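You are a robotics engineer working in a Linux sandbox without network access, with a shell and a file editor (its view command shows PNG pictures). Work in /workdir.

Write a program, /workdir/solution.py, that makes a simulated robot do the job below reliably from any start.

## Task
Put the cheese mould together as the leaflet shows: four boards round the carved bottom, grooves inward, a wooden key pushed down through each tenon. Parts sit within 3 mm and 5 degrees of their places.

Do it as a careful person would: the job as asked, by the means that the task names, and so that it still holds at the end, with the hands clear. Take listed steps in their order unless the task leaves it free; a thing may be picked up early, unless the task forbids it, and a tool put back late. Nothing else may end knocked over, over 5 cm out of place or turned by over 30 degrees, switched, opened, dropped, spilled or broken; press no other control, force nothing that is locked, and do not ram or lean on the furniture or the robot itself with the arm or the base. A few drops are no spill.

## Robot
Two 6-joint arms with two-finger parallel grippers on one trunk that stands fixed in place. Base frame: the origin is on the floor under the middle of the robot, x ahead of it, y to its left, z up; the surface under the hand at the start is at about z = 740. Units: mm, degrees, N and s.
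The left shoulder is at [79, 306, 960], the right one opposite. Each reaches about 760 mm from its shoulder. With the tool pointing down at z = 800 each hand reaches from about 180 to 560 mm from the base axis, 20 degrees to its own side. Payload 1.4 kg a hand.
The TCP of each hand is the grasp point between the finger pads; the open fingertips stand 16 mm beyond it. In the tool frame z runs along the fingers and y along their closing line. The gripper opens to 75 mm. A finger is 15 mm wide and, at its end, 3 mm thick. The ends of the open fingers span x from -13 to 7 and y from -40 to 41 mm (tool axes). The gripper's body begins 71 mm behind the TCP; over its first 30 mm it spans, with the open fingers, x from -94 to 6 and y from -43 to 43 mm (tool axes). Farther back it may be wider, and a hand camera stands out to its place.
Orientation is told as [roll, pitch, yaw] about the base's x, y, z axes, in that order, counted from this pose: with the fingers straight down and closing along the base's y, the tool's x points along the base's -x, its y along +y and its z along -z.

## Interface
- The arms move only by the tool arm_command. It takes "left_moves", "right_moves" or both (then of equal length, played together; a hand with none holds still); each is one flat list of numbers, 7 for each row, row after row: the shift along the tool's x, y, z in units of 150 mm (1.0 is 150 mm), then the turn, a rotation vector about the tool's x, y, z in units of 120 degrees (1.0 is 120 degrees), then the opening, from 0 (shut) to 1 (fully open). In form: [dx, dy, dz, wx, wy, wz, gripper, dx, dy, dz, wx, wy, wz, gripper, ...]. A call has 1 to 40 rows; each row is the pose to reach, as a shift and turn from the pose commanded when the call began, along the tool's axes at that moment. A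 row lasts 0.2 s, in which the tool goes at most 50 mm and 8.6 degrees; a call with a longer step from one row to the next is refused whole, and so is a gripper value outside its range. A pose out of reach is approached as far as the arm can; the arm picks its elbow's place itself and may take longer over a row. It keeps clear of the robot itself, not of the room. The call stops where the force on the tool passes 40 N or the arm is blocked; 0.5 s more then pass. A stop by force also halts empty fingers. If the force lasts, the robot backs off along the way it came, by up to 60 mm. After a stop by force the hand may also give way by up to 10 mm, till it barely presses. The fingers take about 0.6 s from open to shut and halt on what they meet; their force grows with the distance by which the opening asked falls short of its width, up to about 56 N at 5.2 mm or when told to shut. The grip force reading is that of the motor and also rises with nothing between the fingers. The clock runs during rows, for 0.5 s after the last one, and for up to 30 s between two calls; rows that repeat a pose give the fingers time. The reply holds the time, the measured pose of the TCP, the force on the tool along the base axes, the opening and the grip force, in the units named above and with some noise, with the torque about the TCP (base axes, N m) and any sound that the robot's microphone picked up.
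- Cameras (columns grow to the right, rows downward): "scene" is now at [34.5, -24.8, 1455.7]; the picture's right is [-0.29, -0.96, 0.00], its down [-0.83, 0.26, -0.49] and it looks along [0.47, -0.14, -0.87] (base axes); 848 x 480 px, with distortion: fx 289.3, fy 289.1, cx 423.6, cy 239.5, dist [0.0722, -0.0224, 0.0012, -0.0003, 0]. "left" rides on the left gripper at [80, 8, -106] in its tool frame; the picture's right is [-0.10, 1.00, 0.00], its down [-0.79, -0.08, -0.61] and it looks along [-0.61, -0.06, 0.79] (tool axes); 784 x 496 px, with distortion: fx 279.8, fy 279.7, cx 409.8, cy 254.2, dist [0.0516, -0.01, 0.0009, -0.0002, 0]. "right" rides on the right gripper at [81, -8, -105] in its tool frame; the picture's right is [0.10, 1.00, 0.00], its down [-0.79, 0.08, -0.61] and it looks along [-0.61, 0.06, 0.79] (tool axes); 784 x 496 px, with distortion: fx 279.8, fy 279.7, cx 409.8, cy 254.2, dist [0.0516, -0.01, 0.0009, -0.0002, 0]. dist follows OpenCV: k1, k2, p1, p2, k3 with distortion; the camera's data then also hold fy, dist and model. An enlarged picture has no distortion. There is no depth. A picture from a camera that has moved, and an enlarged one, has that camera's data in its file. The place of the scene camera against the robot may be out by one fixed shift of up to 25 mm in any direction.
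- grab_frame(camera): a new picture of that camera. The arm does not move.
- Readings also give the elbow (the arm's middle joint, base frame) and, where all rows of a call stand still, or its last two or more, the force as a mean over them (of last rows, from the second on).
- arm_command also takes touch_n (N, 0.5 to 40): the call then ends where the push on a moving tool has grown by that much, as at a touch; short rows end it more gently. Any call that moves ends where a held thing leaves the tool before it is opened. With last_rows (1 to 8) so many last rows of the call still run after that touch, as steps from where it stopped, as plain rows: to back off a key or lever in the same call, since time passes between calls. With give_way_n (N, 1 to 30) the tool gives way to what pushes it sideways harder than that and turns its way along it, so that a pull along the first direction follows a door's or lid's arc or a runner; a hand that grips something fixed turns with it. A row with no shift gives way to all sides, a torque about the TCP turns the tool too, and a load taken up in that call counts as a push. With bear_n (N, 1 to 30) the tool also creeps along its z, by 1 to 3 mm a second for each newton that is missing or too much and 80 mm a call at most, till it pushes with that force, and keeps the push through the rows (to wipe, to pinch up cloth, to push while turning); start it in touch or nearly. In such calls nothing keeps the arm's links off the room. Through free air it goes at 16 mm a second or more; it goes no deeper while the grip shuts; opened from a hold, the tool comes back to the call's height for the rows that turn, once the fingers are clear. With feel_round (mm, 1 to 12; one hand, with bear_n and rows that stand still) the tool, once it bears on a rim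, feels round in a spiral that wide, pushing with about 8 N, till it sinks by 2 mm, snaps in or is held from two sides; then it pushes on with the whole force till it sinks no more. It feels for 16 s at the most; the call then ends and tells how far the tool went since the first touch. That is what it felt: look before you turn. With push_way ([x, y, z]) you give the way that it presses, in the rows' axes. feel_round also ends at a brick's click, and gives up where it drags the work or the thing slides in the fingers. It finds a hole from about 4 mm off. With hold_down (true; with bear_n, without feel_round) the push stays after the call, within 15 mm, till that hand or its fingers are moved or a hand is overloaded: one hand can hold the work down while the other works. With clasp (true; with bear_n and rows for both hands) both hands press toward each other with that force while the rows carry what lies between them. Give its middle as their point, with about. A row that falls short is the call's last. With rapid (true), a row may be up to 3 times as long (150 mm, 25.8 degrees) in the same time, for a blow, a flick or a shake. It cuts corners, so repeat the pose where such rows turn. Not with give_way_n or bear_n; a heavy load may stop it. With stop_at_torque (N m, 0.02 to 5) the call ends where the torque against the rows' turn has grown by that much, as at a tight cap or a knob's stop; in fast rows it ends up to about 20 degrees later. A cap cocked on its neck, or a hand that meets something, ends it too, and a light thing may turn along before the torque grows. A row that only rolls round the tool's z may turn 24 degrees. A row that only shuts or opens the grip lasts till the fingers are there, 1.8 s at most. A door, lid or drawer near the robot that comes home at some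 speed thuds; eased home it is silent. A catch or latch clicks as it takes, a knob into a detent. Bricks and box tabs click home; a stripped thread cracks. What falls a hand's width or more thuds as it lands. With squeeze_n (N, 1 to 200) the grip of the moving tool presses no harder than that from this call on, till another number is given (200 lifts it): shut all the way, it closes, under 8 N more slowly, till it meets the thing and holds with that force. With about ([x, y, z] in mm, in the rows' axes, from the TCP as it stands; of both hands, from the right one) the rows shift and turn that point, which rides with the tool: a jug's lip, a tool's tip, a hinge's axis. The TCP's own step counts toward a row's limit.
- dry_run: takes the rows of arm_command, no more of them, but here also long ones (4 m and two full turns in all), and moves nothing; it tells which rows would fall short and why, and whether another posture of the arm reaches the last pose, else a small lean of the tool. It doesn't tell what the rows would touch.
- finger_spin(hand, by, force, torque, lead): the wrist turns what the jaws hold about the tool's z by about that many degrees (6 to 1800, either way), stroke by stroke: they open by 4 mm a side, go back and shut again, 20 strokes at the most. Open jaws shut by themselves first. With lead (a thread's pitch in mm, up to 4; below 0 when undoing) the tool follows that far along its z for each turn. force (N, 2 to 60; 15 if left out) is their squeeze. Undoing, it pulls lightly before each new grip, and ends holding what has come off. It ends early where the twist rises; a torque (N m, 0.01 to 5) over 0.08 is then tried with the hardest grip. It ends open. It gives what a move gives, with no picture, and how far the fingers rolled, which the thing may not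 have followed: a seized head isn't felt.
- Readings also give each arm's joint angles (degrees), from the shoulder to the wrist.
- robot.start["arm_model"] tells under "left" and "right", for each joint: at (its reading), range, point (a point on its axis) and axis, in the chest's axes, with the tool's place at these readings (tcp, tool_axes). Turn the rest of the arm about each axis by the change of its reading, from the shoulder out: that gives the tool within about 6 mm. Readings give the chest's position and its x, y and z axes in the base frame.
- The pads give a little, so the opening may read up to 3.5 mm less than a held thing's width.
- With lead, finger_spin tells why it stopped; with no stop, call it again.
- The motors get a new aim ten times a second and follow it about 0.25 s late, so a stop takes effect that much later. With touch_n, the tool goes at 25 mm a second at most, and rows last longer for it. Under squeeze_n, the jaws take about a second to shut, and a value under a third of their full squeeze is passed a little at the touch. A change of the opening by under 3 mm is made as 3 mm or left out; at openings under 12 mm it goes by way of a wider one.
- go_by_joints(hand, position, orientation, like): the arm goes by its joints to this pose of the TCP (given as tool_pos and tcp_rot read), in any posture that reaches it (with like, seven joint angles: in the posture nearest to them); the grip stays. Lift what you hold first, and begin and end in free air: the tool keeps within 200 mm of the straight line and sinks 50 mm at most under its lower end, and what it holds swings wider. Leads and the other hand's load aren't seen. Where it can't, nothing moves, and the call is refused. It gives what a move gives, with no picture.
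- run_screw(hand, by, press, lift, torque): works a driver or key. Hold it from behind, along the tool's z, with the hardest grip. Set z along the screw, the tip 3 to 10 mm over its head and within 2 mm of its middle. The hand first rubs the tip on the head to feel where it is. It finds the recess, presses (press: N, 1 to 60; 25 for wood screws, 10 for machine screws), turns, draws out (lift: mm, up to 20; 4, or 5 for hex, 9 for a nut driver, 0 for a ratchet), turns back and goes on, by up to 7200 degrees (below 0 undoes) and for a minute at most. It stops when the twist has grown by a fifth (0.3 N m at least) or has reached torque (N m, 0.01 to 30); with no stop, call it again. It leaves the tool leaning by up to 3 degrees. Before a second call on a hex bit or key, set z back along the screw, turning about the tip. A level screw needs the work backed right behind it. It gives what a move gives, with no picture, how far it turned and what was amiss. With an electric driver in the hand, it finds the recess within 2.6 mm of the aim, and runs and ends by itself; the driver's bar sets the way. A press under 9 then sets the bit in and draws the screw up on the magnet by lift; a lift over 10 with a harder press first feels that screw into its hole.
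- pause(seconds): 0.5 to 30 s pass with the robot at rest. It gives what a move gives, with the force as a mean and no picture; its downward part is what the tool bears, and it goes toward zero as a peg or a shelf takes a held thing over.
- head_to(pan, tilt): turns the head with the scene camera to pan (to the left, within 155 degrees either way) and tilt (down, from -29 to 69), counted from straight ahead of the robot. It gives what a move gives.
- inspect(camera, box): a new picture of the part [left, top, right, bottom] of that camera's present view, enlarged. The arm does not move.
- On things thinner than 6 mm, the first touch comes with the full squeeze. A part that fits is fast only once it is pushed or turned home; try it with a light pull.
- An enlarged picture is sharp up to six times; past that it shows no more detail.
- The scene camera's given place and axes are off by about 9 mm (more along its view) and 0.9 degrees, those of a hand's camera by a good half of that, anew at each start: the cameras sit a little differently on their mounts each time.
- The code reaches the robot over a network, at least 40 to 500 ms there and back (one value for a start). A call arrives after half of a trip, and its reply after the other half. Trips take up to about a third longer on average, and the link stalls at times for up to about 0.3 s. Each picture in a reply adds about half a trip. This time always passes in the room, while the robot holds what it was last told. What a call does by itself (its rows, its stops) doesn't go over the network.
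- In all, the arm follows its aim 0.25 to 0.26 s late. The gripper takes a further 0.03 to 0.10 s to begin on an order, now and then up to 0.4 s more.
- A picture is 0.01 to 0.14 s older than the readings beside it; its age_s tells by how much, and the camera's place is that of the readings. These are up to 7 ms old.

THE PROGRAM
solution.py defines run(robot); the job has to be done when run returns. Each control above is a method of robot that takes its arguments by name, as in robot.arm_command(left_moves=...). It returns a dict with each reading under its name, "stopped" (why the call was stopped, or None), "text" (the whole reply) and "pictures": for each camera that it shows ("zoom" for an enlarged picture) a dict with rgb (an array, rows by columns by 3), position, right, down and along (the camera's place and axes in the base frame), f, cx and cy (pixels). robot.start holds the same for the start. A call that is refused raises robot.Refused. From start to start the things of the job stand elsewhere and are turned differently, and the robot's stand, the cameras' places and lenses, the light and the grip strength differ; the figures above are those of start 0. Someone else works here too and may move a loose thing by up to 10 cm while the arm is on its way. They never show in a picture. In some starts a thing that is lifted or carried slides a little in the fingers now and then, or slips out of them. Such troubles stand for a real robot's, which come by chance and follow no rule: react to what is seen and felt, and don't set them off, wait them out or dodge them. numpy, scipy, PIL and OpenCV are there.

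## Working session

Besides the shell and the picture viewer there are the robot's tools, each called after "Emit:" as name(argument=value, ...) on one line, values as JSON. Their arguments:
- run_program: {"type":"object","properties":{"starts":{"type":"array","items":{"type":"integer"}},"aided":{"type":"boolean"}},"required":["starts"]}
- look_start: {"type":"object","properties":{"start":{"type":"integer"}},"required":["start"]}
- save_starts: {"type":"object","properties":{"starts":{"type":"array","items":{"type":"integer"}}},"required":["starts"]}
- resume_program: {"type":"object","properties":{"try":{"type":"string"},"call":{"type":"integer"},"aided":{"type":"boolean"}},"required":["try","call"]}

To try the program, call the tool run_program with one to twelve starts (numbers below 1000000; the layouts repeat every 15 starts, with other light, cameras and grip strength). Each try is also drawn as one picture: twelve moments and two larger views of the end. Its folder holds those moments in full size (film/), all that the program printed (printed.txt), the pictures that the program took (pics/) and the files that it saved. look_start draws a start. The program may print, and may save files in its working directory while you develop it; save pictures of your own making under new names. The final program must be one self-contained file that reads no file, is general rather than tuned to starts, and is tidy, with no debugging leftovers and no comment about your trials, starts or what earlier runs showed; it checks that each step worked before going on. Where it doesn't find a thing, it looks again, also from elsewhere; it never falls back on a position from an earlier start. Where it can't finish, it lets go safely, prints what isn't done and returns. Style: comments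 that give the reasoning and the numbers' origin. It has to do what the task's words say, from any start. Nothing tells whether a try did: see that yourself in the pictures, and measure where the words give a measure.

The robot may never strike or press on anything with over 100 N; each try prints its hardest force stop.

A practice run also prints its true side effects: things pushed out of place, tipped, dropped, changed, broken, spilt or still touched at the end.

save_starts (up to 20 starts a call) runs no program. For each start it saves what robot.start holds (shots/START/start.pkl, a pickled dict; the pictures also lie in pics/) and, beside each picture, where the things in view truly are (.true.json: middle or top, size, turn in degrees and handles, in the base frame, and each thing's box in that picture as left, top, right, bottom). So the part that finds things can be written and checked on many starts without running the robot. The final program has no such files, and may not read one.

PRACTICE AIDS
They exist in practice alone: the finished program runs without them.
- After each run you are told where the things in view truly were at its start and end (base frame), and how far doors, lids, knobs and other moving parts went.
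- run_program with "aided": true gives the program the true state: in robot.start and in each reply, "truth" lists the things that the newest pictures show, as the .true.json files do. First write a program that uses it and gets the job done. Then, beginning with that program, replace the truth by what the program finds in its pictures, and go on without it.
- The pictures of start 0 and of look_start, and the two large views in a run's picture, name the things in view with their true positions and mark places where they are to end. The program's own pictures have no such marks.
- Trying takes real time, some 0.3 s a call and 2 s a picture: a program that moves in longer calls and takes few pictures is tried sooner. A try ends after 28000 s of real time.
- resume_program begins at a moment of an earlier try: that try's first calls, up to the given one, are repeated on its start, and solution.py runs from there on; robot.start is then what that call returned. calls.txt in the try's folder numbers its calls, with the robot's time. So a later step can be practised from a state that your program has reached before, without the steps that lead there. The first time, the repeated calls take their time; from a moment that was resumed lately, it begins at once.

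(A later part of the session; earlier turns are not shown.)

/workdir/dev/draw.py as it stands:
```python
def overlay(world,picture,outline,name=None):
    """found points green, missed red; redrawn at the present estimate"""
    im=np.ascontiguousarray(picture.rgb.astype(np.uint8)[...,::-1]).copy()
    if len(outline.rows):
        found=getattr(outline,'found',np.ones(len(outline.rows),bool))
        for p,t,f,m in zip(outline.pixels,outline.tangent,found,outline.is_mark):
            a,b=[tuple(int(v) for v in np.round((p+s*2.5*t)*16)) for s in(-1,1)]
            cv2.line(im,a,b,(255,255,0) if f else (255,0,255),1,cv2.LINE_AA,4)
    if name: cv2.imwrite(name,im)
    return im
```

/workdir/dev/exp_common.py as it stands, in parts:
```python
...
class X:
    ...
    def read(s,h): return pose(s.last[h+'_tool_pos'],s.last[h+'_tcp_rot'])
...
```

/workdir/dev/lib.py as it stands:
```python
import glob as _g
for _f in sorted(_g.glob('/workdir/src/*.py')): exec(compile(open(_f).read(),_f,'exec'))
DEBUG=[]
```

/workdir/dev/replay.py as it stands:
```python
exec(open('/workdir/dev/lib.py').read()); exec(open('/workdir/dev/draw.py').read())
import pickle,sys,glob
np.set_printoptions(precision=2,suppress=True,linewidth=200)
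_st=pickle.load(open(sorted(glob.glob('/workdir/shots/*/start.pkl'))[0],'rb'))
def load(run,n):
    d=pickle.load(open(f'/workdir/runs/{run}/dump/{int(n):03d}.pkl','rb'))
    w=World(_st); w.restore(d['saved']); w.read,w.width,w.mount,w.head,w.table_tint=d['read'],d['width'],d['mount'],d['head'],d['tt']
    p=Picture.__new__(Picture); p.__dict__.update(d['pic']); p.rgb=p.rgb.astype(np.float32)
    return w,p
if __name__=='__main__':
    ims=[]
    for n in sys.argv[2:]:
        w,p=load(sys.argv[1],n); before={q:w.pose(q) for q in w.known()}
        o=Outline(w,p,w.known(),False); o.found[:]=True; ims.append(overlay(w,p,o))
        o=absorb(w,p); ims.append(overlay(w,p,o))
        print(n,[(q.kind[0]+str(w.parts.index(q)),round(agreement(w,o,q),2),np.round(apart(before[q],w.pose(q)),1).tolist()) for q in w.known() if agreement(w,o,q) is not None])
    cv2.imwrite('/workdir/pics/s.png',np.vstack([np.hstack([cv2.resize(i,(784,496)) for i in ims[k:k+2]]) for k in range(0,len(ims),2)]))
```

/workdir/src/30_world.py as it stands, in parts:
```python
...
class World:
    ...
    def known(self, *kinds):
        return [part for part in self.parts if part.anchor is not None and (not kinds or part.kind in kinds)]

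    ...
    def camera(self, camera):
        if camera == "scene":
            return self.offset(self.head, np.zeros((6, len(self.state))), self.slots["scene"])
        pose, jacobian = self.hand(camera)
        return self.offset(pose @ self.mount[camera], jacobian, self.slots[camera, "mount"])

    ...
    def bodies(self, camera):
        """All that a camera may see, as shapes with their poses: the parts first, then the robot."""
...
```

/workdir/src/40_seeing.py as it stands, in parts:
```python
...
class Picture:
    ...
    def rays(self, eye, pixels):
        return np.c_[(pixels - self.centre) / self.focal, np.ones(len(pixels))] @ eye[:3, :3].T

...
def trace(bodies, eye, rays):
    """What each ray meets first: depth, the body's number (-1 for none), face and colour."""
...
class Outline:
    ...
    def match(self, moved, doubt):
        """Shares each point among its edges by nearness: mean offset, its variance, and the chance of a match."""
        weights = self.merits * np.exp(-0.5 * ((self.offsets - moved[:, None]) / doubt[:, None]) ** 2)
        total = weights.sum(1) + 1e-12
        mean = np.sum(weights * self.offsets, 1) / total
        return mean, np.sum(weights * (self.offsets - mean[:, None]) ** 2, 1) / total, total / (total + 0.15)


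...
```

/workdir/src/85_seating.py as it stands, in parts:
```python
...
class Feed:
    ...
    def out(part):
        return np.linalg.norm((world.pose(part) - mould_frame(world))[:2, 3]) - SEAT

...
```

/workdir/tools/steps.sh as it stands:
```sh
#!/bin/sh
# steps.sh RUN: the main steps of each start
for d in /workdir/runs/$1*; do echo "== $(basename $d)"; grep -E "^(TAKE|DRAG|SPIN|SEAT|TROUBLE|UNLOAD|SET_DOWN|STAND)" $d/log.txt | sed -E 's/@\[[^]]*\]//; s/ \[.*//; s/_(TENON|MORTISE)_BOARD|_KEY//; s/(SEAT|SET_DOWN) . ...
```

```bash
cd /workdir; sh tools/steps.sh 021; for s in 65 72 70 71 67; do echo == $s; cat runs/021_start$s/printed.txt; done
```

```text
== 021_start63
m3 L c1.6;SET_DOWN;DRAG;SPIN;SPIN;SPIN;t2 R c0.2;SEAT;t1 R c2.6;SEAT;m3 L c0.9;SEAT;m4 R c1.0;SET_DOWN;m4 R c0.9;SEAT;k7 L c0.0;SEAT;k9 R c0.0;SEAT;k8 L c1.0;SEAT;k10 R c2.0;SEAT;
== 021_start65
t2 L c0.2;SET_DOWN;m3 L c0.0;SET_DOWN;DRAG;SPIN;DRAG;t2 L c0.2;SEAT;t1 L c2.2;SET_DOWN;t1 L c1.2;SEAT;m3 L c0.9;SEAT;m4 R c6.3;TROUBLE a k is not where it was in take;m4 R c6.3;TROUBLE a k is not where it was in take;m4 R c6.3;TROUBLE a k is not where it was in take;m4 R c6.3;TROUBLE a k is not where it was in take;m4 R c6.3;TROUBLE a k is not where it was in take;
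== 021_start67
m3 R c2.0;SET_DOWN;SPIN;SPIN;TROUBLE a bottom is not where it was in spin;SPIN;t1 L c1.2;SEAT;t2 R c1.2;SEAT;m3 L c3.3;SEAT;m4 R c6.3;SEAT;k7 R c0.0;SEAT;k8 R c0.0;SEAT;k9 L c0.0;SEAT;k10 L c0.0;SEAT;
== 021_start68
DRAG;DRAG;SPIN;DRAG;t1 L c2.6;SEAT;t2 R c2.2;SET_DOWN;t2 R c1.2;SEAT;m3 R c0.9;SEAT;m4 L c0.0;SET_DOWN;m4 L c0.9;SEAT;k7 L c0.0;SEAT;k8 L c0.0;SEAT;k9 R c0.0;SEAT;k10 R c0.0;SEAT;
== 021_start69
m3 L c0.0;SET_DOWN;DRAG;SPIN;SPIN;t2 R c0.2;SEAT;t1 L c1.2;SEAT;m3 L c0.9;SEAT;m4 R c5.4;SET_DOWN;m4 R c1.5;SEAT;k7 L c0.0;SEAT;k8 L c0.0;SEAT;k9 R c0.0;SEAT;k10 R c0.0;SEAT;
== 021_start70
DRAG;SPIN;SPIN;SPIN;t1 L c3.6;SEAT;t2 L c3.2;SET_DOWN;t2 L c0.2;SEAT;m4 L c0.9;SEAT;m3 R c0.0;SET_DOWN;m3 R c0.9;SEAT;k7 L c0.0;SEAT;k8 L c0.0;SEAT;k9 R c0.0;SEAT;TROUBLE a k would not go into its hole in seat_key;UNLOAD k9;SEAT;k10 R c1.0;SEAT;
== 021_start71
t2 L c0.2;SET_DOWN;DRAG;SPIN;SPIN;SPIN;t2 L c0.8;SEAT;t1 L c1.2;SEAT;m3 R c3.3;SEAT;m4 L c1.6;SET_DOWN;m4 L c0.9;SEAT;k7 L c0.0;SEAT;TROUBLE the L arm stopped: stopped in row 3 (left hand): the force on ;k8 L c0.0;SEAT;k9 R c0.0;SEAT;TROUBLE a k would not go into its hole in seat_key;UNLOAD k9;SEAT;TROUBLE a k would not go into its hole in seat_key;UNLOAD k9;SEAT;k10 R c0.0;SEAT;
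== 021_start72
m4 R c0.0;SET_DOWN;DRAG;TROUBLE no way to move the bottom in drag;DRAG;TROUBLE no way to move the bottom in drag;DRAG;TROUBLE no way to move the bottom in drag;DRAG;TROUBLE no way to move the bottom in drag;DRAG;TROUBLE no way to move the bottom in drag;
== 65
in take pic 135: Looking again: a key is not where it was.
in take pic 148: Looking again: a key is not where it was.
in take pic 161: Looking again: a key is not where it was.
in take pic 174: Looking again: a key is not where it was.
in take pic 187: Looking again: a key is not where it was.
Not in place: 1 of the mortise boards, 4 of the keys
real 693 s, 187 pictures
== 72
in drag pic 35: Looking again: no way to move the bottom.
in drag pic 46: Looking again: no way to move the bottom.
in drag pic 57: Looking again: no way to move the bottom.
in drag pic 68: Looking again: no way to move the bottom.
in drag pic 79: Looking again: no way to move the bottom.
Not in place: 2 of the tenon boards, 2 of the mortise boards, 4 of the keys
real 168 s, 79 pictures
== 70
in seat_key pic 232: Looking again: a key would not go into its hole.
The mould is together.
real 1040 s, 280 pictures
== 71
in seat_key pic 183: Looking again: the left arm stopped: stopped in row 3 (left hand): the force on the tool passed its limit at 41 N (the readings are from after the stop); the commanded pose is now the measured one.
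in seat_key pic 239: Looking again: a key would not go into its hole.
in seat_key pic 272: Looking again: a key would not go into its hole.
The mould is together.
real 1449 s, 322 pictures
== 67
in spin pic 46: Looking again: a bottom is not where it was.
The mould is together.
real 890 s, 239 pictures
```

```bash
cd /workdir; grep -n -B12 -A22 "pic 135 " runs/021_start65/log.txt | cut -c1-200 | head -90
```

```text
331-  mv left 2 t327 [332.4 65.5 787.5] lag [0.0 3.6 1.6] F [-0.1 1.3 0.8] w 37.4  
332-  mv left 4 t328 [329.6 65.8 832.1] lag [-0.1 1.6 -4.0] F [-0.1 -0.4 -0.6] w 37.4  
333-  pic 133 left b0:0.97 t1:0.86 t2:0.95 m3:0.82 h5:0.92 k7:0.86 k8:0.85
334-CHECKPOINT 278
335-TAKE mortise4@[654.9 -211.8 740.0] right c6.3 o66
336-  mv left 3 t330 [330.3 65.9 906.4] lag [0.7 2.4 -3.4] F [-3.1 1.6 -2.9] w 37.4  
337-  mv left 19 t335 [190.8 541.5 964.7] lag [0.7 1.8 -0.6] F [3.9 3.3 1.0] w 37.4  
338-  mv right 10 t338 [632.1 -237.8 903.7] lag [1.1 1.8 -1.2] F [-15.8 -3.4 -3.9] w 65.9  
339-  pic 134 scene b0:0.97 t1:0.93 t2:0.89 m3:0.90 m4:0.88 h5:0.89 h6:0.91 k7:0.72 k8:0.79 k10:0.38
340-  pic 134 scene b0:0.97 t1:0.93 t2:0.89 m3:0.90 m4:0.88 h5:0.89 h6:0.91 k7:0.72 k8:0.79 k10:0.41
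341-  pic 134 scene b0:0.97 t1:0.93 t2:0.89 m3:0.90 m4:0.88 h5:0.89 h6:0.91 k7:0.72 k8:0.79 k10:0.41
342-  pic 134 scene b0:0.97 t1:0.93 t2:0.89 m3:0.90 m4:0.88 h5:0.89 h6:0.91 k7:0.72 k8:0.79
343:  pic 135 scene m4:0.75 h6:0.88 k9:0.49 k10:0.33
344:  pic 135 scene m4:0.75 h6:0.88 k9:0.49 k10:0.32
345:  pic 135 scene m4:0.75 h6:0.88 k9:0.49 k10:0.34
346:  pic 135 scene m4:0.75 h6:0.88 k9:0.49
347-TROUBLE a key is not where it was in take
348-CHECKPOINT 283
349-SECURE
350-SURVEY
351-  mv right 22 t344 [190.8 -540.7 963.8] lag [1.0 -0.9 -1.1] F [2.3 -3.6 1.6] w 65.9  
352-  pic 136 scene b0:0.98 t1:0.91 t2:0.97 m3:0.87
353-  pic 137 scene b0:0.98 t1:0.94 m3:0.83
354-  pic 138 scene b0:0.98 t2:0.97 m3:0.92
355-  pic 139 scene b0:0.98 t1:0.95 t2:0.97 m3:0.92 h5:0.93 k7:0.92
356-  pic 140 scene m4:0.92
357-  pic 141 scene t1:0.93 m3:0.83 h5:0.95 k7:0.93 k8:0.93
358-  pic 142 scene h6:0.96 k9:0.81 k10:0.83
359-  pic 143 scene t1:0.90 m3:0.80 h5:0.95 k7:0.93 k8:0.93
360-  pic 144 scene t1:0.93 m3:0.83 h5:0.95 k7:0.88 k8:0.93
361-  pic 145 scene h6:0.96 k9:0.86 k10:0.84
362-  pic 146 scene m4:0.75 h6:0.96 k9:0.86 k10:0.89
363-FIND_GROOVE mortise4@[654.5 -211.8 740.0]
364-CHECKPOINT 296
365-TAKE mortise4@[654.5 -211.8 740.0] right c6.3 o66
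366-  mv right 22 t355 [627.9 -240.7 901.1] lag [-2.2 -1.6 -3.9] F [3.5 0.2 -1.1] w 65.9  
367-  pic 147 scene b0:0.97 t1:0.94 t2:0.89 m3:0.90 m4:0.86 h5:0.89 h6:0.90 k7:0.72 k8:0.79 k10:0.38
368-  pic 147 scene b0:0.97 t1:0.94 t2:0.89 m3:0.90 m4:0.86 h5:0.89 h6:0.90 k7:0.72 k8:0.79 k10:0.38
```

```bash
cd /workdir; python3 dev/replay.py 021_start65 134 135; cat dev/sil.py
```

```text
134 [('b0', 0.97, [0.1, 0.0]), ('t1', 0.93, [0.1, 0.0]), ('t2', 0.89, [0.1, 0.0]), ('m3', 0.9, [0.1, 0.0]), ('m4', 0.88, [0.0, 0.0]), ('h5', 0.89, [0.0, 0.0]), ('h6', 0.91, [0.0, 0.0]), ('k7', 0.72, [0.0, 0.0]), ('k8', 0.79, [0.0, 0.0]), ('k10', 0.38, [0.0, 0.0])]
135 [('m4', 0.75, [0.0, 0.0]), ('h6', 0.88, [0.0, 0.0]), ('k9', 0.49, [0.1, 0.1]), ('k10', 0.33, [0.0, 0.1])]
exec(open('/workdir/dev/replay.py').read().split("if __name__")[0])
ims=[]
for n in sys.argv[2:]:
    w,p=load(sys.argv[1],n); absorb(w,p); eye=w.camera(p.camera)[0]; B=w.bodies(p.camera); K=len(w.known())
    g=np.stack(np.meshgrid(np.arange(0,p.size[0],2),np.arange(0,p.size[1],2)),-1); b=trace(B,eye,p.rays(eye,g.reshape(-1,2).astype(float)))[1].reshape(g.shape[:2])
    b=np.where(b>=K,b-K+1,0).astype(np.uint8); b=cv2.resize(b,tuple(p.size),interpolation=0)
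    im=p.rgb.astype(np.uint8)[...,::-1].copy(); e=cv2.morphologyEx(b,cv2.MORPH_GRADIENT,np.ones((2,2)))>0; im[e]=(0,255,255)
    for k in np.unique(b)[1:]:
        y,x=np.median(np.argwhere(b==k),0); cv2.putText(im,str(k),(int(x),int(y)),0,.8,(0,0,255),2)
    ims.append(cv2.resize(im,(784,496)))
cv2.imwrite('/workdir/pics/s.png',np.vstack([np.hstack(ims[k:k+2]) for k in range(0,len(ims),2)]))
```

View /workdir/pics/s.png

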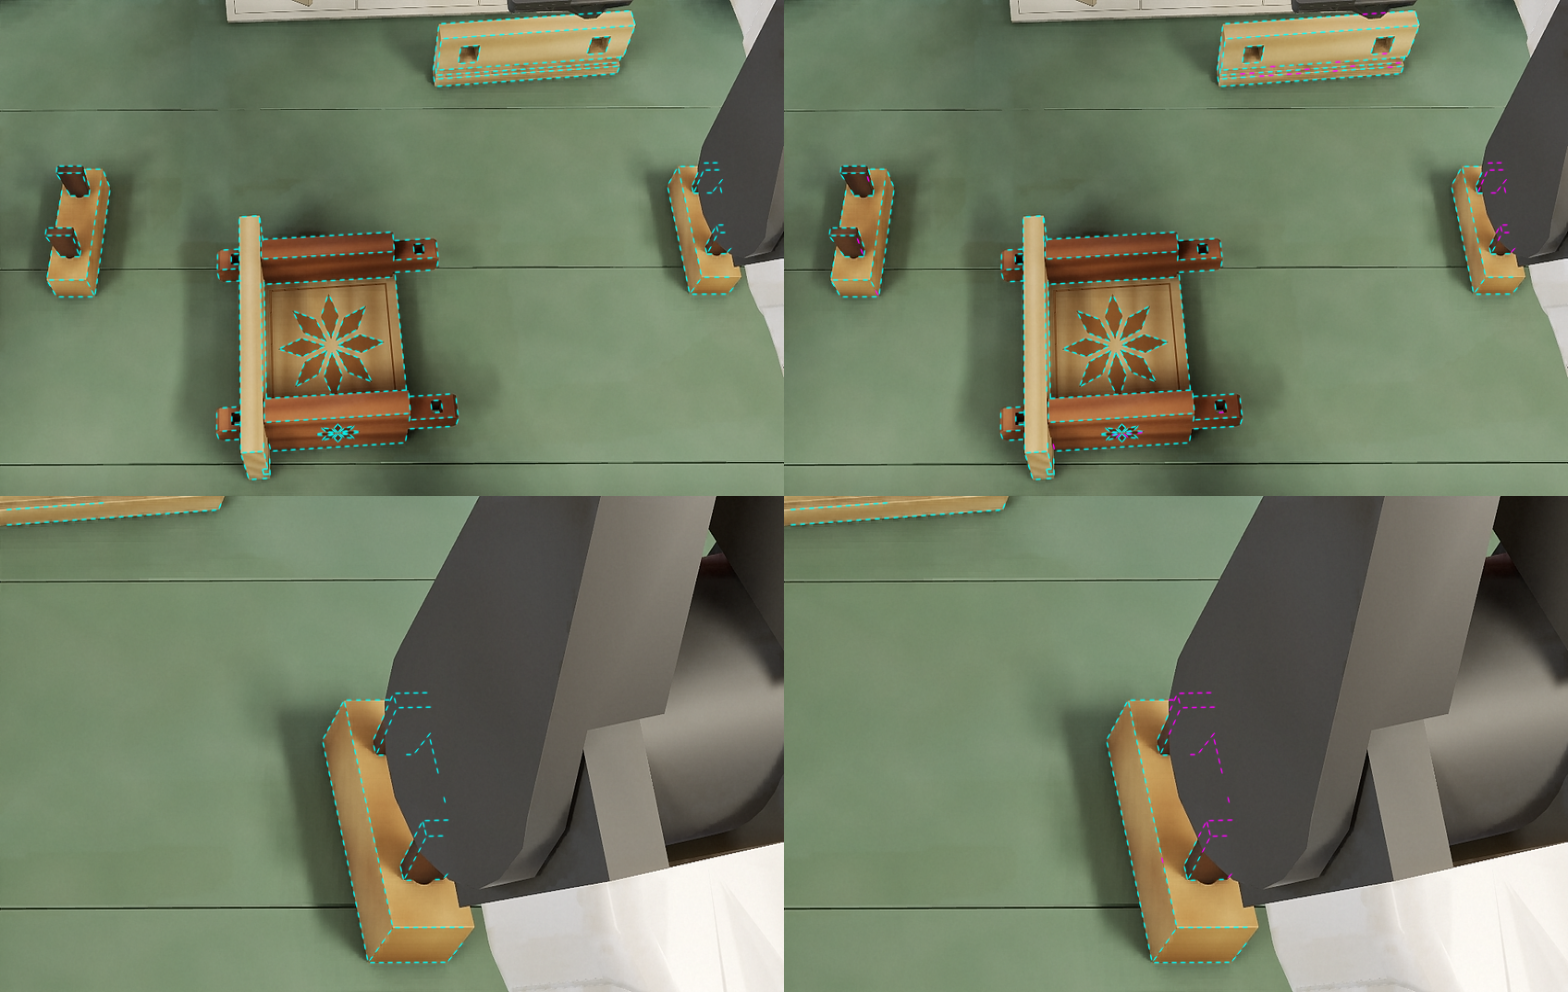

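```bash
cd /workdir; cat > dev/sil2.py <<'E'
exec(open('/workdir/dev/replay.py').read().split("if __name__")[0])
ims=[]
for a in sys.argv[1:]:
    run,n=a.split(':'); run=glob.glob('/workdir/runs/'+run+'*')[0].split('/')[-1]
    w,p=load(run,n); eye=w.camera(p.camera)[0]; B=w.bodies(p.camera); K=len(w.known())
    g=np.stack(np.meshgrid(np.arange(0,p.size[0],2),np.arange(0,p.size[1],2)),-1); b=trace(B,eye,p.rays(eye,g.reshape(-1,2).astype(float)))[1].reshape(g.shape[:2])
    b=np.where(b>=K,b-K+1,0).astype(np.uint8); b=cv2.resize(b,tuple(p.size),interpolation=0)
    im=p.rgb.astype(np.uint8)[...,::-1].copy(); e=cv2.morphologyEx(b,cv2.MORPH_GRADIENT,np.ones((2,2)))>0; im[e]=(0,255,255)
    for k in np.unique(b)[1:]:
        y,x=np.median(np.argwhere(b==k),0); cv2.putText(im,str(k),(int(x),int(y)),0,.8,(0,0,255),2)
    ims.append(cv2.resize(im,(784,496)))
cv2.imwrite('/workdir/pics/s.png',np.vstack([np.hstack(ims[k:k+2]) for k in range(0,len(ims),2)]))
E
grep -A6 "^TAKE" runs/021_start6[379]/log.txt | grep "pic.*scene" | cut -c1-60 | awk '{print $1,$3}' | sort -u | tr '\n' ' '; python3 - <<'E'
import pickle
s=pickle.load(open('/workdir/shots/0/start.pkl','rb'))
for j in s['arm_model']['right']['joints'] if 'joints' in s['arm_model']['right'] else [s['arm_model']['right']]: print(j)
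E
```

```text
runs/021_start63/log.txt- 125 runs/021_start63/log.txt- 135 runs/021_start63/log.txt- 172 runs/021_start63/log.txt- 192 runs/021_start63/log.txt- 208 runs/021_start63/log.txt- 224 runs/021_start63/log.txt- 35 runs/021_start63/log.txt- 64 runs/021_start63/log.txt- 78 runs/021_start63/log.txt- 92 runs/021_start67/log.txt- 130 runs/021_start67/log.txt- 165 runs/021_start67/log.txt- 181 runs/021_start67/log.txt- 197 runs/021_start67/log.txt- 213 runs/021_start67/log.txt- 29 runs/021_start67/log.txt- 62 runs/021_start67/log.txt- 77 runs/021_start67/log.txt- 91 runs/021_start69/log.txt- 113 runs/021_start69/log.txt- 123 runs/021_start69/log.txt- 162 runs/021_start69/log.txt- 182 runs/021_start69/log.txt- 198 runs/021_start69/log.txt- 214 runs/021_start69/log.txt- 26 runs/021_start69/log.txt- 50 runs/021_start69/log.txt- 64 runs/021_start69/log.txt- 78 {'at': [-49.91, 3.27, 0.0, 104.04, 71.7, 90.35, -49.72], 'range': [[-148.0, 173.0], [-88.0, 118.0], [0.0, 0.0], [2.0, 175.0], [-88.0, 88.0], [2.0, 178.0], [-118.0, 118.0]], 'point': [[60.0, -300.0, -40.9], [72.9, -315.3, 0.0], [72.9, -315.3, 0.0], [82.6, -326.8, 263.6], [244.7, -519.4, 248.0], [270.9, -550.6, 174.7], [245.7, -521.0, 138.7]], 'axis': [[0.0, 0.0, 1.0], [0.7651, 0.644, 0.0], [0.0, 0.0, 0.0], [0.7651, 0.644, 0.0], [0.7651, 0.644, 0.0], [-0.6439, 0.7649, -0.0173], [0.0065, -0.0172, -0.9998]], 'slides': [False, False, False, False, False, False, False], 'tcp': [202.6, -523.1, 7.4], 'tool_axes': [[-1.0, 0.0033, -0.0065], [0.0034, 0.9998, -0.0172], [0.0065, -0.0172, -0.9998]]}
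```

```bash
cd /workdir; python3 dev/sil2.py 021_start65:134 021_start67:130 021_start67:91 021_start63:64 021_start63:35 021_start69:113
```

```text
(no output)
```

View /workdir/pics/s.png

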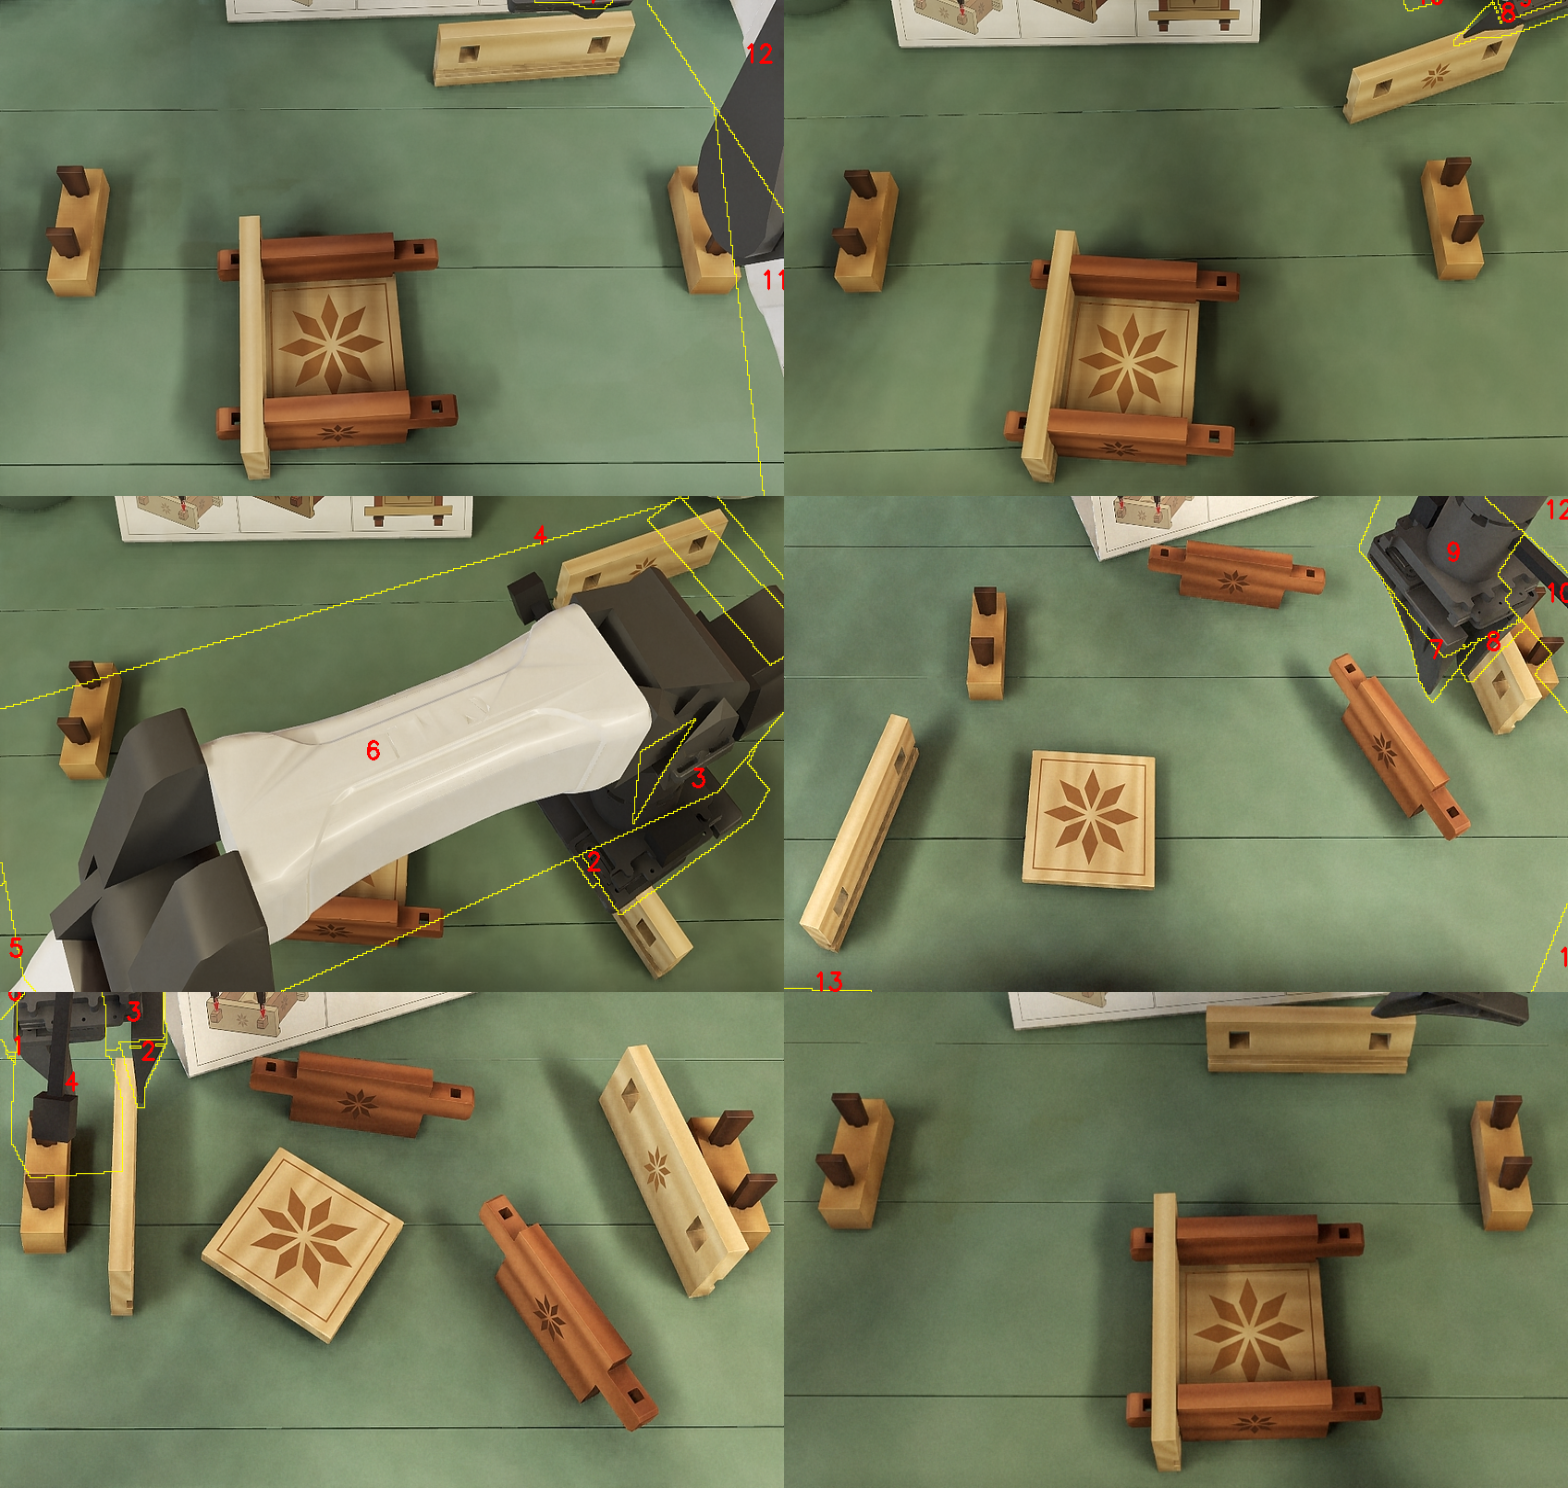

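```bash
cd /workdir; grep -B6 -A14 "pic 113 " runs/021_start69/log.txt | cut -c1-170; echo; awk '/pic 208 /,/pic 248 /' runs/021_start70/log.txt | grep -E ">>|SEAT|TROUBLE|TAKE" | cut -c1-100
```

```text
CHECKPOINT 234
TAKE mortise4@[636.0 -81.7 740.0] right c5.4 o57
  mv left 3 t286 [326.0 45.0 905.3] lag [-1.0 1.5 -3.6] F [-0.4 1.4 -2.8] w 37.5  
  mv left 20 t290 [190.8 541.1 963.9] lag [1.0 1.2 -1.3] F [3.8 2.8 -0.5] w 37.5  
  mv right 27 t297 [422.9 -187.6 928.7] lag [-0.1 1.8 -2.1] F [4.0 -0.1 0.2] w 57.0  
  mv right 6 t299 [612.5 -134.4 908.6] lag [1.6 -0.6 4.2] F [-13.8 -1.5 -1.8] w 57.0  
  pic 113 scene b0:0.97 t1:0.94 t2:0.92 m3:0.82 m4:0.82 h5:0.91 h6:0.88 k7:0.83 k8:0.85 k9:0.87 k10:0.88
  pic 114 right m4:0.18
  pic 114 right m4:0.18
  pic 114 right m4:0.77
  mv right 3 t301 [628.6 -128.1 831.7] lag [1.4 -0.6 3.9] F [-16.0 -1.6 0.4] w 57.0  
  pic 115 right m4:0.19
  pic 115 right m4:0.84
  mv right 1 t303 [620.5 -123.4 810.9] lag [0.2 -0.7 -4.8] F [12.5 2.4 -0.7] w 57.0  
  mv right 1 t304 [624.5 -122.4 822.1] lag [0.5 -0.7 -1.8] F [-6.0 -0.7 0.2] w 57.0  
  mv right 1 t305 [623.2 -121.8 816.8] lag [1.8 0.3 3.6] F [-14.3 -1.9 1.5] w 57.0  
  mv right 2 t306 [628.4 -108.8 777.2] lag [-2.4 -0.2 -4.8] F [-11.6 -1.4 0.4] w 57.0  
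  mv right 1 t307 [634.1 -108.1 791.8] lag [1.5 0.0 3.2] F [-8.8 -2.1 0.7] w 57.0  
  mv right 1 t308 [628.8 -108.0 776.8] lag [0.4 0.5 -2.0] F [10.6 0.7 -0.9] w 57.0  
  pic 116 right m4:0.67
  mv right 1 t309 [632.7 -108.2 788.9] lag [0.1 -0.3 -5.8] F [10.6 0.6 -1.0] w 57.0  

SEAT_KEY key9@[506.5 -290.8 776.0] [421.0 -65.3 762.9]
  >> key 0 [2.4 1.2 59.0][0.2 -0.4 0.0]
  >> key 0 [-1.8 0.0 40.5][-0.2 0.3 0.1]
  >> key 0 [-0.1 0.8 37.7][0.0 -0.1 0.1]
  >> key 0 [1.9 1.9 39.7][0.3 -0.6 0.1]
  >> key 0 [1.9 2.0 39.6][0.6 -0.9 0.1]
  >> key 0 [1.9 2.1 39.6][0.4 -0.7 0.1]
  >> key 0 [1.9 2.1 39.7][0.6 -0.9 0.1]
  >> key 0 [1.9 2.1 39.7][0.6 -0.9 0.1]
  >> key 0 [1.8 2.2 39.8][0.6 -0.7 0.1]
  >> key 0 [1.8 2.2 39.7][0.7 -0.9 0.1]
  >> key 0 [1.8 2.1 39.7][0.6 -0.7 0.1]
  >> key 0 [1.8 2.1 39.8][0.7 -0.8 0.1]
  >> key 0 [1.8 2.1 39.8][0.7 -1.0 -0.0]
  >> key 0 [1.6 2.0 39.7][0.6 -0.8 -0.0]
  >> key 0 [1.5 2.0 39.7][0.6 -0.7 -0.1]
  >> key 0 [1.5 2.0 39.7][0.7 -0.8 -0.1]
  >> key 0 [1.7 2.2 39.7][0.7 -1.0 -0.0]
  >> key 0 [1.8 2.2 39.7][0.6 -0.8 -0.0]
  >> key 0 [1.7 2.2 39.8][0.7 -0.9 -0.1]
  >> key 0 [1.7 2.2 39.8][0.6 -0.7 -0.1]
TROUBLE a key would not go into its hole in seat_key
SEAT_KEY key9@[421.0 -66.0 822.4] [420.9 -65.6 762.9]
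  >> key 0 [-0.1 -0.3 58.3][-0.0 -0.3 0.2]
  >> key 0 [-1.5 -1.4 42.3][-0.2 -0.2 0.1]
```

```bash
cd /workdir; awk '/SEAT_KEY key9/{n++} n==1' runs/021_start70/log.txt | head -48 | cut -c1-150; echo; awk '/SEAT_KEY key9/{n++} n>=1' runs/021_start71/log.txt | grep -E ">>|SEAT|TROUBLE|TAKE" | cut -c1-100 | awk 'NR<12 || NR>20 && NR <34 || NR>42 && NR<60'
```

```text
SEAT_KEY key9@[506.5 -290.8 776.0] [421.0 -65.3 762.9]
  mv right 3 t410 [506.1 -292.6 905.7] lag [-2.1 -0.6 -5.2] F [2.1 -0.2 -2.4] w 6.2  
  mv right 13 t414 [419.5 -68.2 903.0] lag [0.2 -2.6 -1.9] F [11.1 6.0 1.5] w 6.2  
  pic 210 scene b0:0.97 t1:0.88 t2:0.92 m3:0.92 m4:0.92 h5:0.92 k7:0.79
  pic 211 right t1:0.95 m3:0.83 k9:0.77
  mv right 1 t415 [418.7 -66.0 901.1] lag [-0.4 -2.8 0.9] F [0.5 -0.1 -1.4] w 6.2  
  pic 212 right t1:0.95 m3:0.81 k9:0.77
  mv right 2 t416 [421.4 -64.5 883.8] lag [1.8 -1.3 4.0] F [0.8 -0.1 1.6] w 6.2  
  pic 213 right t1:0.95 m3:0.83 k9:0.77
  >> key 0 [2.4 1.2 59.0][0.2 -0.4 0.0]
  mv right 8 t418 [418.0 -65.6 865.7] lag [0.6 -1.2 1.0] F [1.1 0.9 0.6] w 6.2  
  pic 214 right b0:0.78 t1:0.92 m3:0.75 k9:0.78
  >> key 0 [-1.8 0.0 40.5][-0.2 0.3 0.1]
  mv right 9 t421 [419.3 -65.6 862.3] lag [0.7 -1.0 1.7] F [3.0 1.3 0.8] w 6.2  
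  pic 215 right b0:0.78 t1:0.96 m3:0.74 k9:0.82
  >> key 0 [-0.1 0.8 37.7][0.0 -0.1 0.1]
  mv right 9 t423 [420.2 -64.1 864.2] lag [1.7 0.6 10.0] F [5.3 3.3 7.0] w 6.2  
  pic 216 right t1:0.95 m3:0.74 k9:0.82
  >> key 0 [1.9 1.9 39.7][0.3 -0.6 0.1]
  mv right 8 t426 [420.0 -64.4 864.0] lag [2.1 1.2 21.6] F [2.1 0.5 10.4] w 6.2  
  pic 217 right t1:0.96 m3:0.74 k9:0.87
  >> key 0 [1.9 2.0 39.6][0.6 -0.9 0.1]
  mv right 10 t428 [420.2 -64.2 864.2] lag [2.3 1.5 21.8] F [5.5 2.6 10.0] w 6.2  
  pic 218 right t1:0.95 m3:0.74 k9:0.82
  >> key 0 [1.9 2.1 39.6][0.4 -0.7 0.1]
  mv right 10 t431 [419.9 -64.2 864.1] lag [2.0 1.4 21.7] F [3.2 1.0 9.6] w 6.2  
  pic 219 right t1:0.96 m3:0.74 k9:0.82
  >> key 0 [1.9 2.1 39.7][0.6 -0.9 0.1]
  mv right 10 t434 [420.3 -64.9 864.4] lag [2.5 0.8 22.0] F [2.3 1.7 8.8] w 6.2  
  pic 220 right t1:0.96 m3:0.74 k9:0.82
  >> key 0 [1.9 2.1 39.7][0.6 -0.9 0.1]
  mv right 10 t436 [420.0 -63.9 864.2] lag [2.1 1.8 21.9] F [2.1 1.2 9.2] w 6.2  
  pic 221 right t1:0.92 m3:0.74 k9:0.82
  >> key 0 [1.8 2.2 39.8][0.6 -0.7 0.1]
  mv right 10 t439 [419.8 -64.4 864.3] lag [1.9 1.4 21.9] F [2.4 -0.4 8.2] w 6.2  
  pic 222 right t1:0.96 m3:0.74 k9:0.87
  >> key 0 [1.8 2.2 39.7][0.7 -0.9 0.1]
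  mv right 10 t442 [420.5 -64.7 864.4] lag [2.6 1.0 22.1] F [5.3 1.6 9.5] w 6.2  
  pic 223 right b0:0.78 t1:0.95 m3:0.74 k9:0.82
  >> key 0 [1.8 2.1 39.7][0.6 -0.7 0.1]
  mv right 10 t445 [420.2 -64.6 864.5] lag [2.3 1.2 22.1] F [1.8 1.7 8.9] w 6.2  
  pic 224 right t1:0.96 m3:0.74 k9:0.76
  >> key 0 [1.8 2.1 39.8][0.7 -0.8 0.1]
  mv right 10 t447 [420.1 -64.3 864.5] lag [2.2 1.5 22.1] F [2.7 1.6 8.1] w 6.2  
  pic 225 right t1:0.95 m3:0.74 k9:0.87
  >> key 0 [1.8 2.1 39.8][0.7 -1.0 -0.0]
  mv right 10 t450 [420.2 -64.6 864.4] lag [2.2 1.2 22.1] F [3.6 1.7 8.6] w 6.2  
  pic 226 right t1:0.92 m3:0.74 k9:0.82

SEAT_KEY key9@[443.8 -150.8 779.0] [419.8 -41.5 762.9]
  >> key 0 [1.0 0.8 59.1][0.1 -0.3 -0.3]
  >> key 0 [-1.9 -0.6 42.0][-0.1 0.4 -0.1]
  >> key 0 [-0.4 0.5 40.2][0.1 0.1 -0.1]
  >> key 0 [2.0 1.8 40.1][0.7 -1.0 0.1]
  >> key 0 [2.0 1.8 40.1][0.7 -0.9 0.1]
  >> key 0 [2.0 1.9 40.1][0.7 -0.8 0.1]
  >> key 0 [2.0 1.9 40.1][0.7 -0.8 0.1]
  >> key 0 [2.0 1.9 40.1][0.7 -0.7 0.1]
  >> key 0 [2.4 2.2 40.0][0.8 -0.9 0.1]
  >> key 0 [2.5 2.2 40.0][0.9 -0.9 0.1]
  >> key 0 [2.7 3.0 40.0][1.0 -1.0 0.2]
TROUBLE a key would not go into its hole in seat_key
SEAT_KEY key9@[419.8 -39.8 828.5] [419.9 -41.4 762.9]
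  >> key 0 [-0.5 -0.7 54.0][-0.4 0.4 0.1]
  >> key 0 [-0.6 -0.3 43.2][-0.0 -0.1 0.1]
  >> key 0 [0.5 1.0 39.8][0.3 -0.3 0.0]
  >> key 0 [2.1 1.8 39.8][0.5 -0.7 0.1]
  >> key 0 [2.1 1.9 39.7][0.6 -0.9 0.0]
  >> key 0 [2.2 1.9 39.7][0.7 -0.8 0.0]
  >> key 0 [2.1 2.0 39.8][0.8 -0.9 0.0]
  >> key 0 [1.9 1.9 39.8][0.7 -0.7 0.0]
  >> key 0 [2.7 2.3 39.8][0.8 -0.9 0.0]
  >> key 0 [2.5 2.2 39.7][0.7 -0.6 0.0]
  >> key 0 [2.5 2.2 39.6][1.0 -0.9 0.0]
TROUBLE a key would not go into its hole in seat_key
SEAT_KEY key9@[418.8 -40.2 825.5] [419.9 -41.3 762.9]
  >> key 0 [-0.3 0.8 56.7][0.0 -0.2 0.1]
  >> key 0 [-1.6 0.1 42.8][-0.1 0.2 0.1]
  >> key 0 [-1.4 -0.3 35.2][-0.2 0.1 0.1]
  >> key 0 [0.8 0.1 34.2][0.0 -0.2 -0.2]
  >> key 0 [1.7 0.3 28.1][0.2 -0.4 -0.3]
  >> key 0 [2.2 0.1 33.2][0.2 -0.4 -0.3]
  >> key 0 [0.5 -0.7 24.4][0.1 -0.2 -0.3]
  >> key 0 [-0.1 -0.4 11.3][0.0 0.2 -0.1]
  >> key 0 [0.5 0.1 -0.5][0.0 0.2 -0.2]
TAKE key10@[506.6 -149.8 741.8] right c0.0 o30
SEAT_KEY key10@[505.2 -151.0 782.6] [285.5 -46.0 762.9]
  >> key 0 [-2.0 0.1 55.1][0.1 0.0 0.1]
  >> key 0 [-0.1 0.9 44.4][0.1 0.3 -0.1]
  >> key 0 [-0.0 -0.0 36.5][-0.0 0.1 -0.1]
```

```bash
cd /workdir; cat > dev/keystat.py <<'E'
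import sys,glob,re
for d in sorted(sum([glob.glob('/workdir/runs/'+r+'*') for r in sys.argv[1:]],[])):
    cur=None;out=[]
    for l in open(d+'/log.txt'):
        if l.startswith('SEAT_KEY'): cur=[]; out.append((l.split()[-3:],cur))
        m=re.match(r'\s+>> key \S+ \[(\S+) (\S+) (\S+)\]',l)
        if m: cur.append([float(x) for x in m.groups()])
    for s,c in out: print(d[-7:],s[0][1:4],s[1][:4],len(c),' '.join('%.0f(%.1f)'%(z,y) for x,y,z in c[1:13]))
E
python3 dev/keystat.py 020 021; awk '/SEAT_KEY key7/{n++} n==1' runs/021_start71/log.txt | grep -v " pic " | head -40 | cut -c1-150
```

```text
start45 421 -136 7 41(-0.2) 38(1.3) 31(0.6) 24(0.4) 10(0.6) -1(0.0)
start45 295 30.8 7 45(-1.4) 36(0.5) 31(0.7) 23(0.4) 9(0.0) -1(0.3)
start45 287 -131 7 44(1.8) 36(-0.1) 31(-0.1) 23(-0.9) 9(-0.6) -1(-0.0)
start45 429 25.6 7 48(-1.8) 39(-2.1) 33(-1.3) 24(-0.5) 10(0.2) -0(0.5)
start46 424 -96. 7 45(0.4) 39(1.0) 31(0.2) 24(-0.2) 12(0.2) -1(-0.0)
start46 290 -98. 7 45(0.4) 36(-0.2) 32(0.5) 23(-0.4) 10(-0.1) -1(-0.2)
start46 427 65.7 7 43(-0.8) 36(0.6) 32(0.1) 24(1.0) 10(0.3) -1(-0.0)
start46 292 64.1 7 43(0.3) 38(1.9) 32(0.3) 24(0.5) 9(-0.5) -2(-0.3)
start48 415 -87. 7 42(1.8) 38(1.6) 29(-0.3) 25(0.8) 12(0.3) -1(0.5)
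start48 433 72.8 7 46(-0.8) 40(-1.9) 29(-0.8) 22(-0.3) 12(-0.6) -1(-0.5)
start48 299 88.8 7 47(-0.6) 35(0.2) 30(0.5) 24(0.5) 9(0.5) -1(0.5)
start51 426 69.9 11 44(-0.7) 34(-0.7) 32(-0.8) 26(-0.9) 31(-0.3) 27(-1.3) 31(-0.3) 25(-0.4) 11(-0.3) -1(-0.3)
start51 291 72.9 7 44(-0.3) 37(-0.7) 31(-0.3) 24(-0.2) 10(0.4) -2(-0.0)
start51 421 -92. 7 43(0.3) 38(-0.1) 31(0.5) 24(0.3) 11(0.2) -1(0.3)
start51 287 -89. 7 45(1.0) 36(-0.2) 30(0.2) 23(0.6) 9(-0.3) -1(-0.2)
start63 414 75.5 11 41(-0.2) 34(-0.2) 32(-1.1) 26(-1.1) 31(-0.6) 26(-1.1) 30(0.1) 25(-0.2) 12(0.4) -1(-0.0)
start63 409 -86. 7 43(0.2) 37(0.3) 32(0.6) 24(0.2) 11(0.5) -1(-0.3)
start63 280 79.2 7 44(-0.3) 36(-0.2) 31(-0.9) 23(0.0) 9(0.5) -1(0.6)
start63 275 -82. 7 46(1.0) 36(-0.5) 32(0.2) 24(0.5) 10(0.5) -0(0.1)
start67 400 -47. 7 44(1.4) 35(-0.1) 33(0.5) 24(0.1) 12(0.1) -1(0.0)
start67 265 -40. 7 44(1.5) 36(0.2) 31(-0.8) 23(-0.3) 9(-0.1) -2(0.3)
start67 408 113. 7 44(-0.2) 36(-1.0) 32(-1.4) 23(-0.8) 10(0.1) -1(0.5)
start67 273 121. 7 43(-0.2) 37(-0.7) 30(-0.5) 24(-0.1) 9(-0.4) -1(0.6)
start68 426 71.8 7 46(-1.2) 39(-0.3) 34(-0.5) 25(0.3) 12(-0.4) -0(-0.2)
start68 292 77.7 7 44(1.0) 36(0.5) 31(0.3) 23(0.7) 10(-0.4) -1(0.2)
start68 420 -89. 7 46(0.5) 38(0.3) 29(-0.4) 25(0.4) 11(0.3) -1(0.4)
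start68 286 -83. 7 44(-0.3) 37(-0.0) 31(0.4) 24(0.2) 9(-0.1) -2(-0.0)
start69 426 64.6 11 45(1.1) 38(1.0) 32(0.7) 28(-0.5) 33(0.3) 27(-0.6) 31(0.2) 24(-0.2) 13(-0.5) -1(-0.6)
start69 291 62.6 7 43(0.2) 37(0.4) 31(-0.1) 23(1.0) 10(-0.1) -1(-0.2)
start69 426 -98. 7 48(-0.2) 38(-0.5) 32(0.5) 23(0.2) 10(-0.5) -1(-0.2)
start69 291 -99. 7 43(0.1) 37(-0.9) 30(-0.1) 23(-0.2) 10(-0.6) -1(-0.6)
start70 412 96.8 7 44(0.6) 38(-1.2) 32(-0.1) 24(0.6) 10(0.3) -0(0.1)
start70 277 88.9 7 45(-0.0) 36(1.0) 31(0.2) 25(0.0) 9(0.5) -2(-0.1)
start70 421 -65. 20 40(0.0) 38(0.8) 40(1.9) 40(2.0) 40(2.1) 40(2.1) 40(2.1) 40(2.2) 40(2.2) 40(2.1) 40(2.1) 40(2.1)
start70 420 -65. 7 42(-1.4) 38(-0.7) 32(-0.3) 23(-0.3) 10(-0.5) -1(0.0)
start70 286 -72. 7 43(-0.5) 37(-1.5) 32(-0.9) 22(-0.1) 8(-0.4) -0(-0.2)
start71 409 120. 11 43(-0.2) 36(-0.1) 30(-0.0) 25(-0.7) 12(-0.7) 12(-0.7) 12(-0.7) 12(-0.6) 12(-0.6) 11(-0.6)
start71 276 115. 7 44(-0.3) 37(0.3) 30(-0.5) 23(-0.9) 10(-0.0) -1(0.5)
start71 419 -41. 20 42(-0.6) 40(0.5) 40(1.8) 40(1.8) 40(1.9) 40(1.9) 40(1.9) 40(2.2) 40(2.2) 40(2.5) 40(2.6) 40(2.7)
start71 419 -41. 20 43(-0.3) 40(1.0) 40(1.8) 40(1.9) 40(1.9) 40(2.0) 40(1.9) 40(2.3) 40(2.2) 40(2.2) 40(2.0) 40(2.2)
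start71 419 -41. 9 43(0.1) 35(-0.3) 34(0.1) 28(0.3) 33(0.1) 24(-0.7) 11(-0.4) -0(0.1)
start71 285 -46. 7 44(0.9) 36(-0.0) 32(0.0) 23(-0.8) 9(-0.3) -0(-0.1)
SEAT_KEY key7@[449.7 441.1 778.6] [409.5 120.9 762.9]
  mv left 3 t441 [450.1 443.0 906.6] lag [-1.5 1.0 -3.6] F [4.0 1.6 -0.6] w 6.3  
  mv left 13 t444 [410.9 123.2 904.0] lag [0.8 2.4 -1.0] F [5.0 -2.7 1.2] w 6.3  
  mv left 1 t446 [410.9 120.9 896.7] lag [1.6 1.9 4.0] F [0.6 -0.6 2.0] w 6.3  
  mv left 1 t448 [410.2 120.7 878.1] lag [1.6 2.0 2.9] F [0.8 -0.2 1.2] w 6.3  
  >> key 0 [-0.4 0.5 55.2][0.3 0.2 -0.3]
  mv left 8 t451 [409.5 120.1 866.8] lag [0.9 1.1 2.7] F [7.1 -2.1 1.1] w 6.3  
  >> key 0 [-0.9 -0.2 43.2][-0.1 -0.0 -0.3]
  mv left 9 t454 [410.3 121.0 859.6] lag [1.0 1.0 2.3] F [1.1 -1.2 0.4] w 6.3  
  >> key 0 [-0.8 -0.1 36.4][0.2 0.3 -0.0]
  mv left 9 t457 [409.9 120.9 853.6] lag [0.5 0.6 1.9] F [1.3 0.3 0.4] w 6.3  
  >> key 0 [-1.0 -0.0 30.4][0.1 0.3 -0.0]
  mv left 8 t460 [410.5 120.7 848.2] lag [0.9 0.3 3.8] F [0.3 0.0 0.0] w 6.3  
  >> key 0 [0.1 -0.7 25.2][-0.1 0.0 -0.0]
  mv left 4 t462 [411.0 120.4 835.5] lag [1.7 -0.3 4.8] F [-0.5 -0.6 2.6] w 6.3  
  >> key 0 [0.2 -0.7 12.4][-0.1 0.1 -0.0]
  mv left 4 t464 [410.0 119.9 835.2] lag [1.2 -1.4 18.5] F [6.7 -1.5 7.7] w 6.3  
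  >> key 0 [0.3 -0.7 12.4][-0.5 -0.5 0.0]
  mv left 4 t466 [410.7 121.4 834.7] lag [1.4 -1.3 31.7] F [0.6 0.7 12.1] w 6.3  
  >> key 0 [0.5 -0.7 11.9][-0.5 -0.3 0.1]
  mv left 4 t468 [410.6 120.2 834.3] lag [1.7 -2.7 44.7] F [-5.9 3.2 15.9] w 6.3  
  >> key 0 [0.4 -0.6 11.6][-0.4 0.2 0.1]
  mv left 4 t470 [411.4 121.9 834.1] lag [3.1 -1.1 58.1] F [-4.3 3.1 24.5] w 6.3  
  >> key 0 [0.3 -0.6 11.6][-0.6 0.4 0.1]
  mv left 4 t473 [409.0 120.6 832.6] lag [1.2 -2.9 70.4] F [0.5 1.5 30.7] w 6.3  
  >> key 0 [0.4 -0.6 11.4][-0.5 0.5 0.1]
  mv left 4 t476 [413.3 121.8 823.8] lag [0.1 1.5 -2.5] F [-6.9 1.1 -0.6] w 6.3  
TROUBLE the left arm stopped: stopped in row 3 (left hand): the force on the tool passed its limit at 41 N (the readings are from after the stop); the
CHECKPOINT 384
SECURE
  mv left 2 t477 [412.9 120.9 824.1] lag [-0.1 0.6 -1.9] F [-0.8 -0.3 0.6] w 6.3  
RELEASE key7@[412.1 120.0 763.8] 20
  mv left 2 t478 [412.7 120.9 824.3] lag [-0.3 0.6 -1.7] F [-0.5 -0.1 -0.2] w 20.2  
  mv left 4 t480 [411.6 121.4 869.5] lag [-1.1 -0.6 -5.1] F [6.9 -3.0 -2.5] w 20.2  
  mv left 2 t482 [412.1 122.8 906.1] lag [-0.1 0.9 -4.9] F [0.1 0.0 -2.9] w 20.2  
SURVEY
  mv left 18 t486 [191.7 541.4 964.8] lag [1.5 1.3 -0.5] F [3.5 2.8 1.3] w 20.2  
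CHECKPOINT 401
TAKE key8@[512.0 441.9 741.7] left c0.0 o30
  mv left 13 t496 [502.7 440.2 906.7] lag [-1.2 0.9 1.7] F [-3.9 -0.7 -1.3] w 30.2  
```

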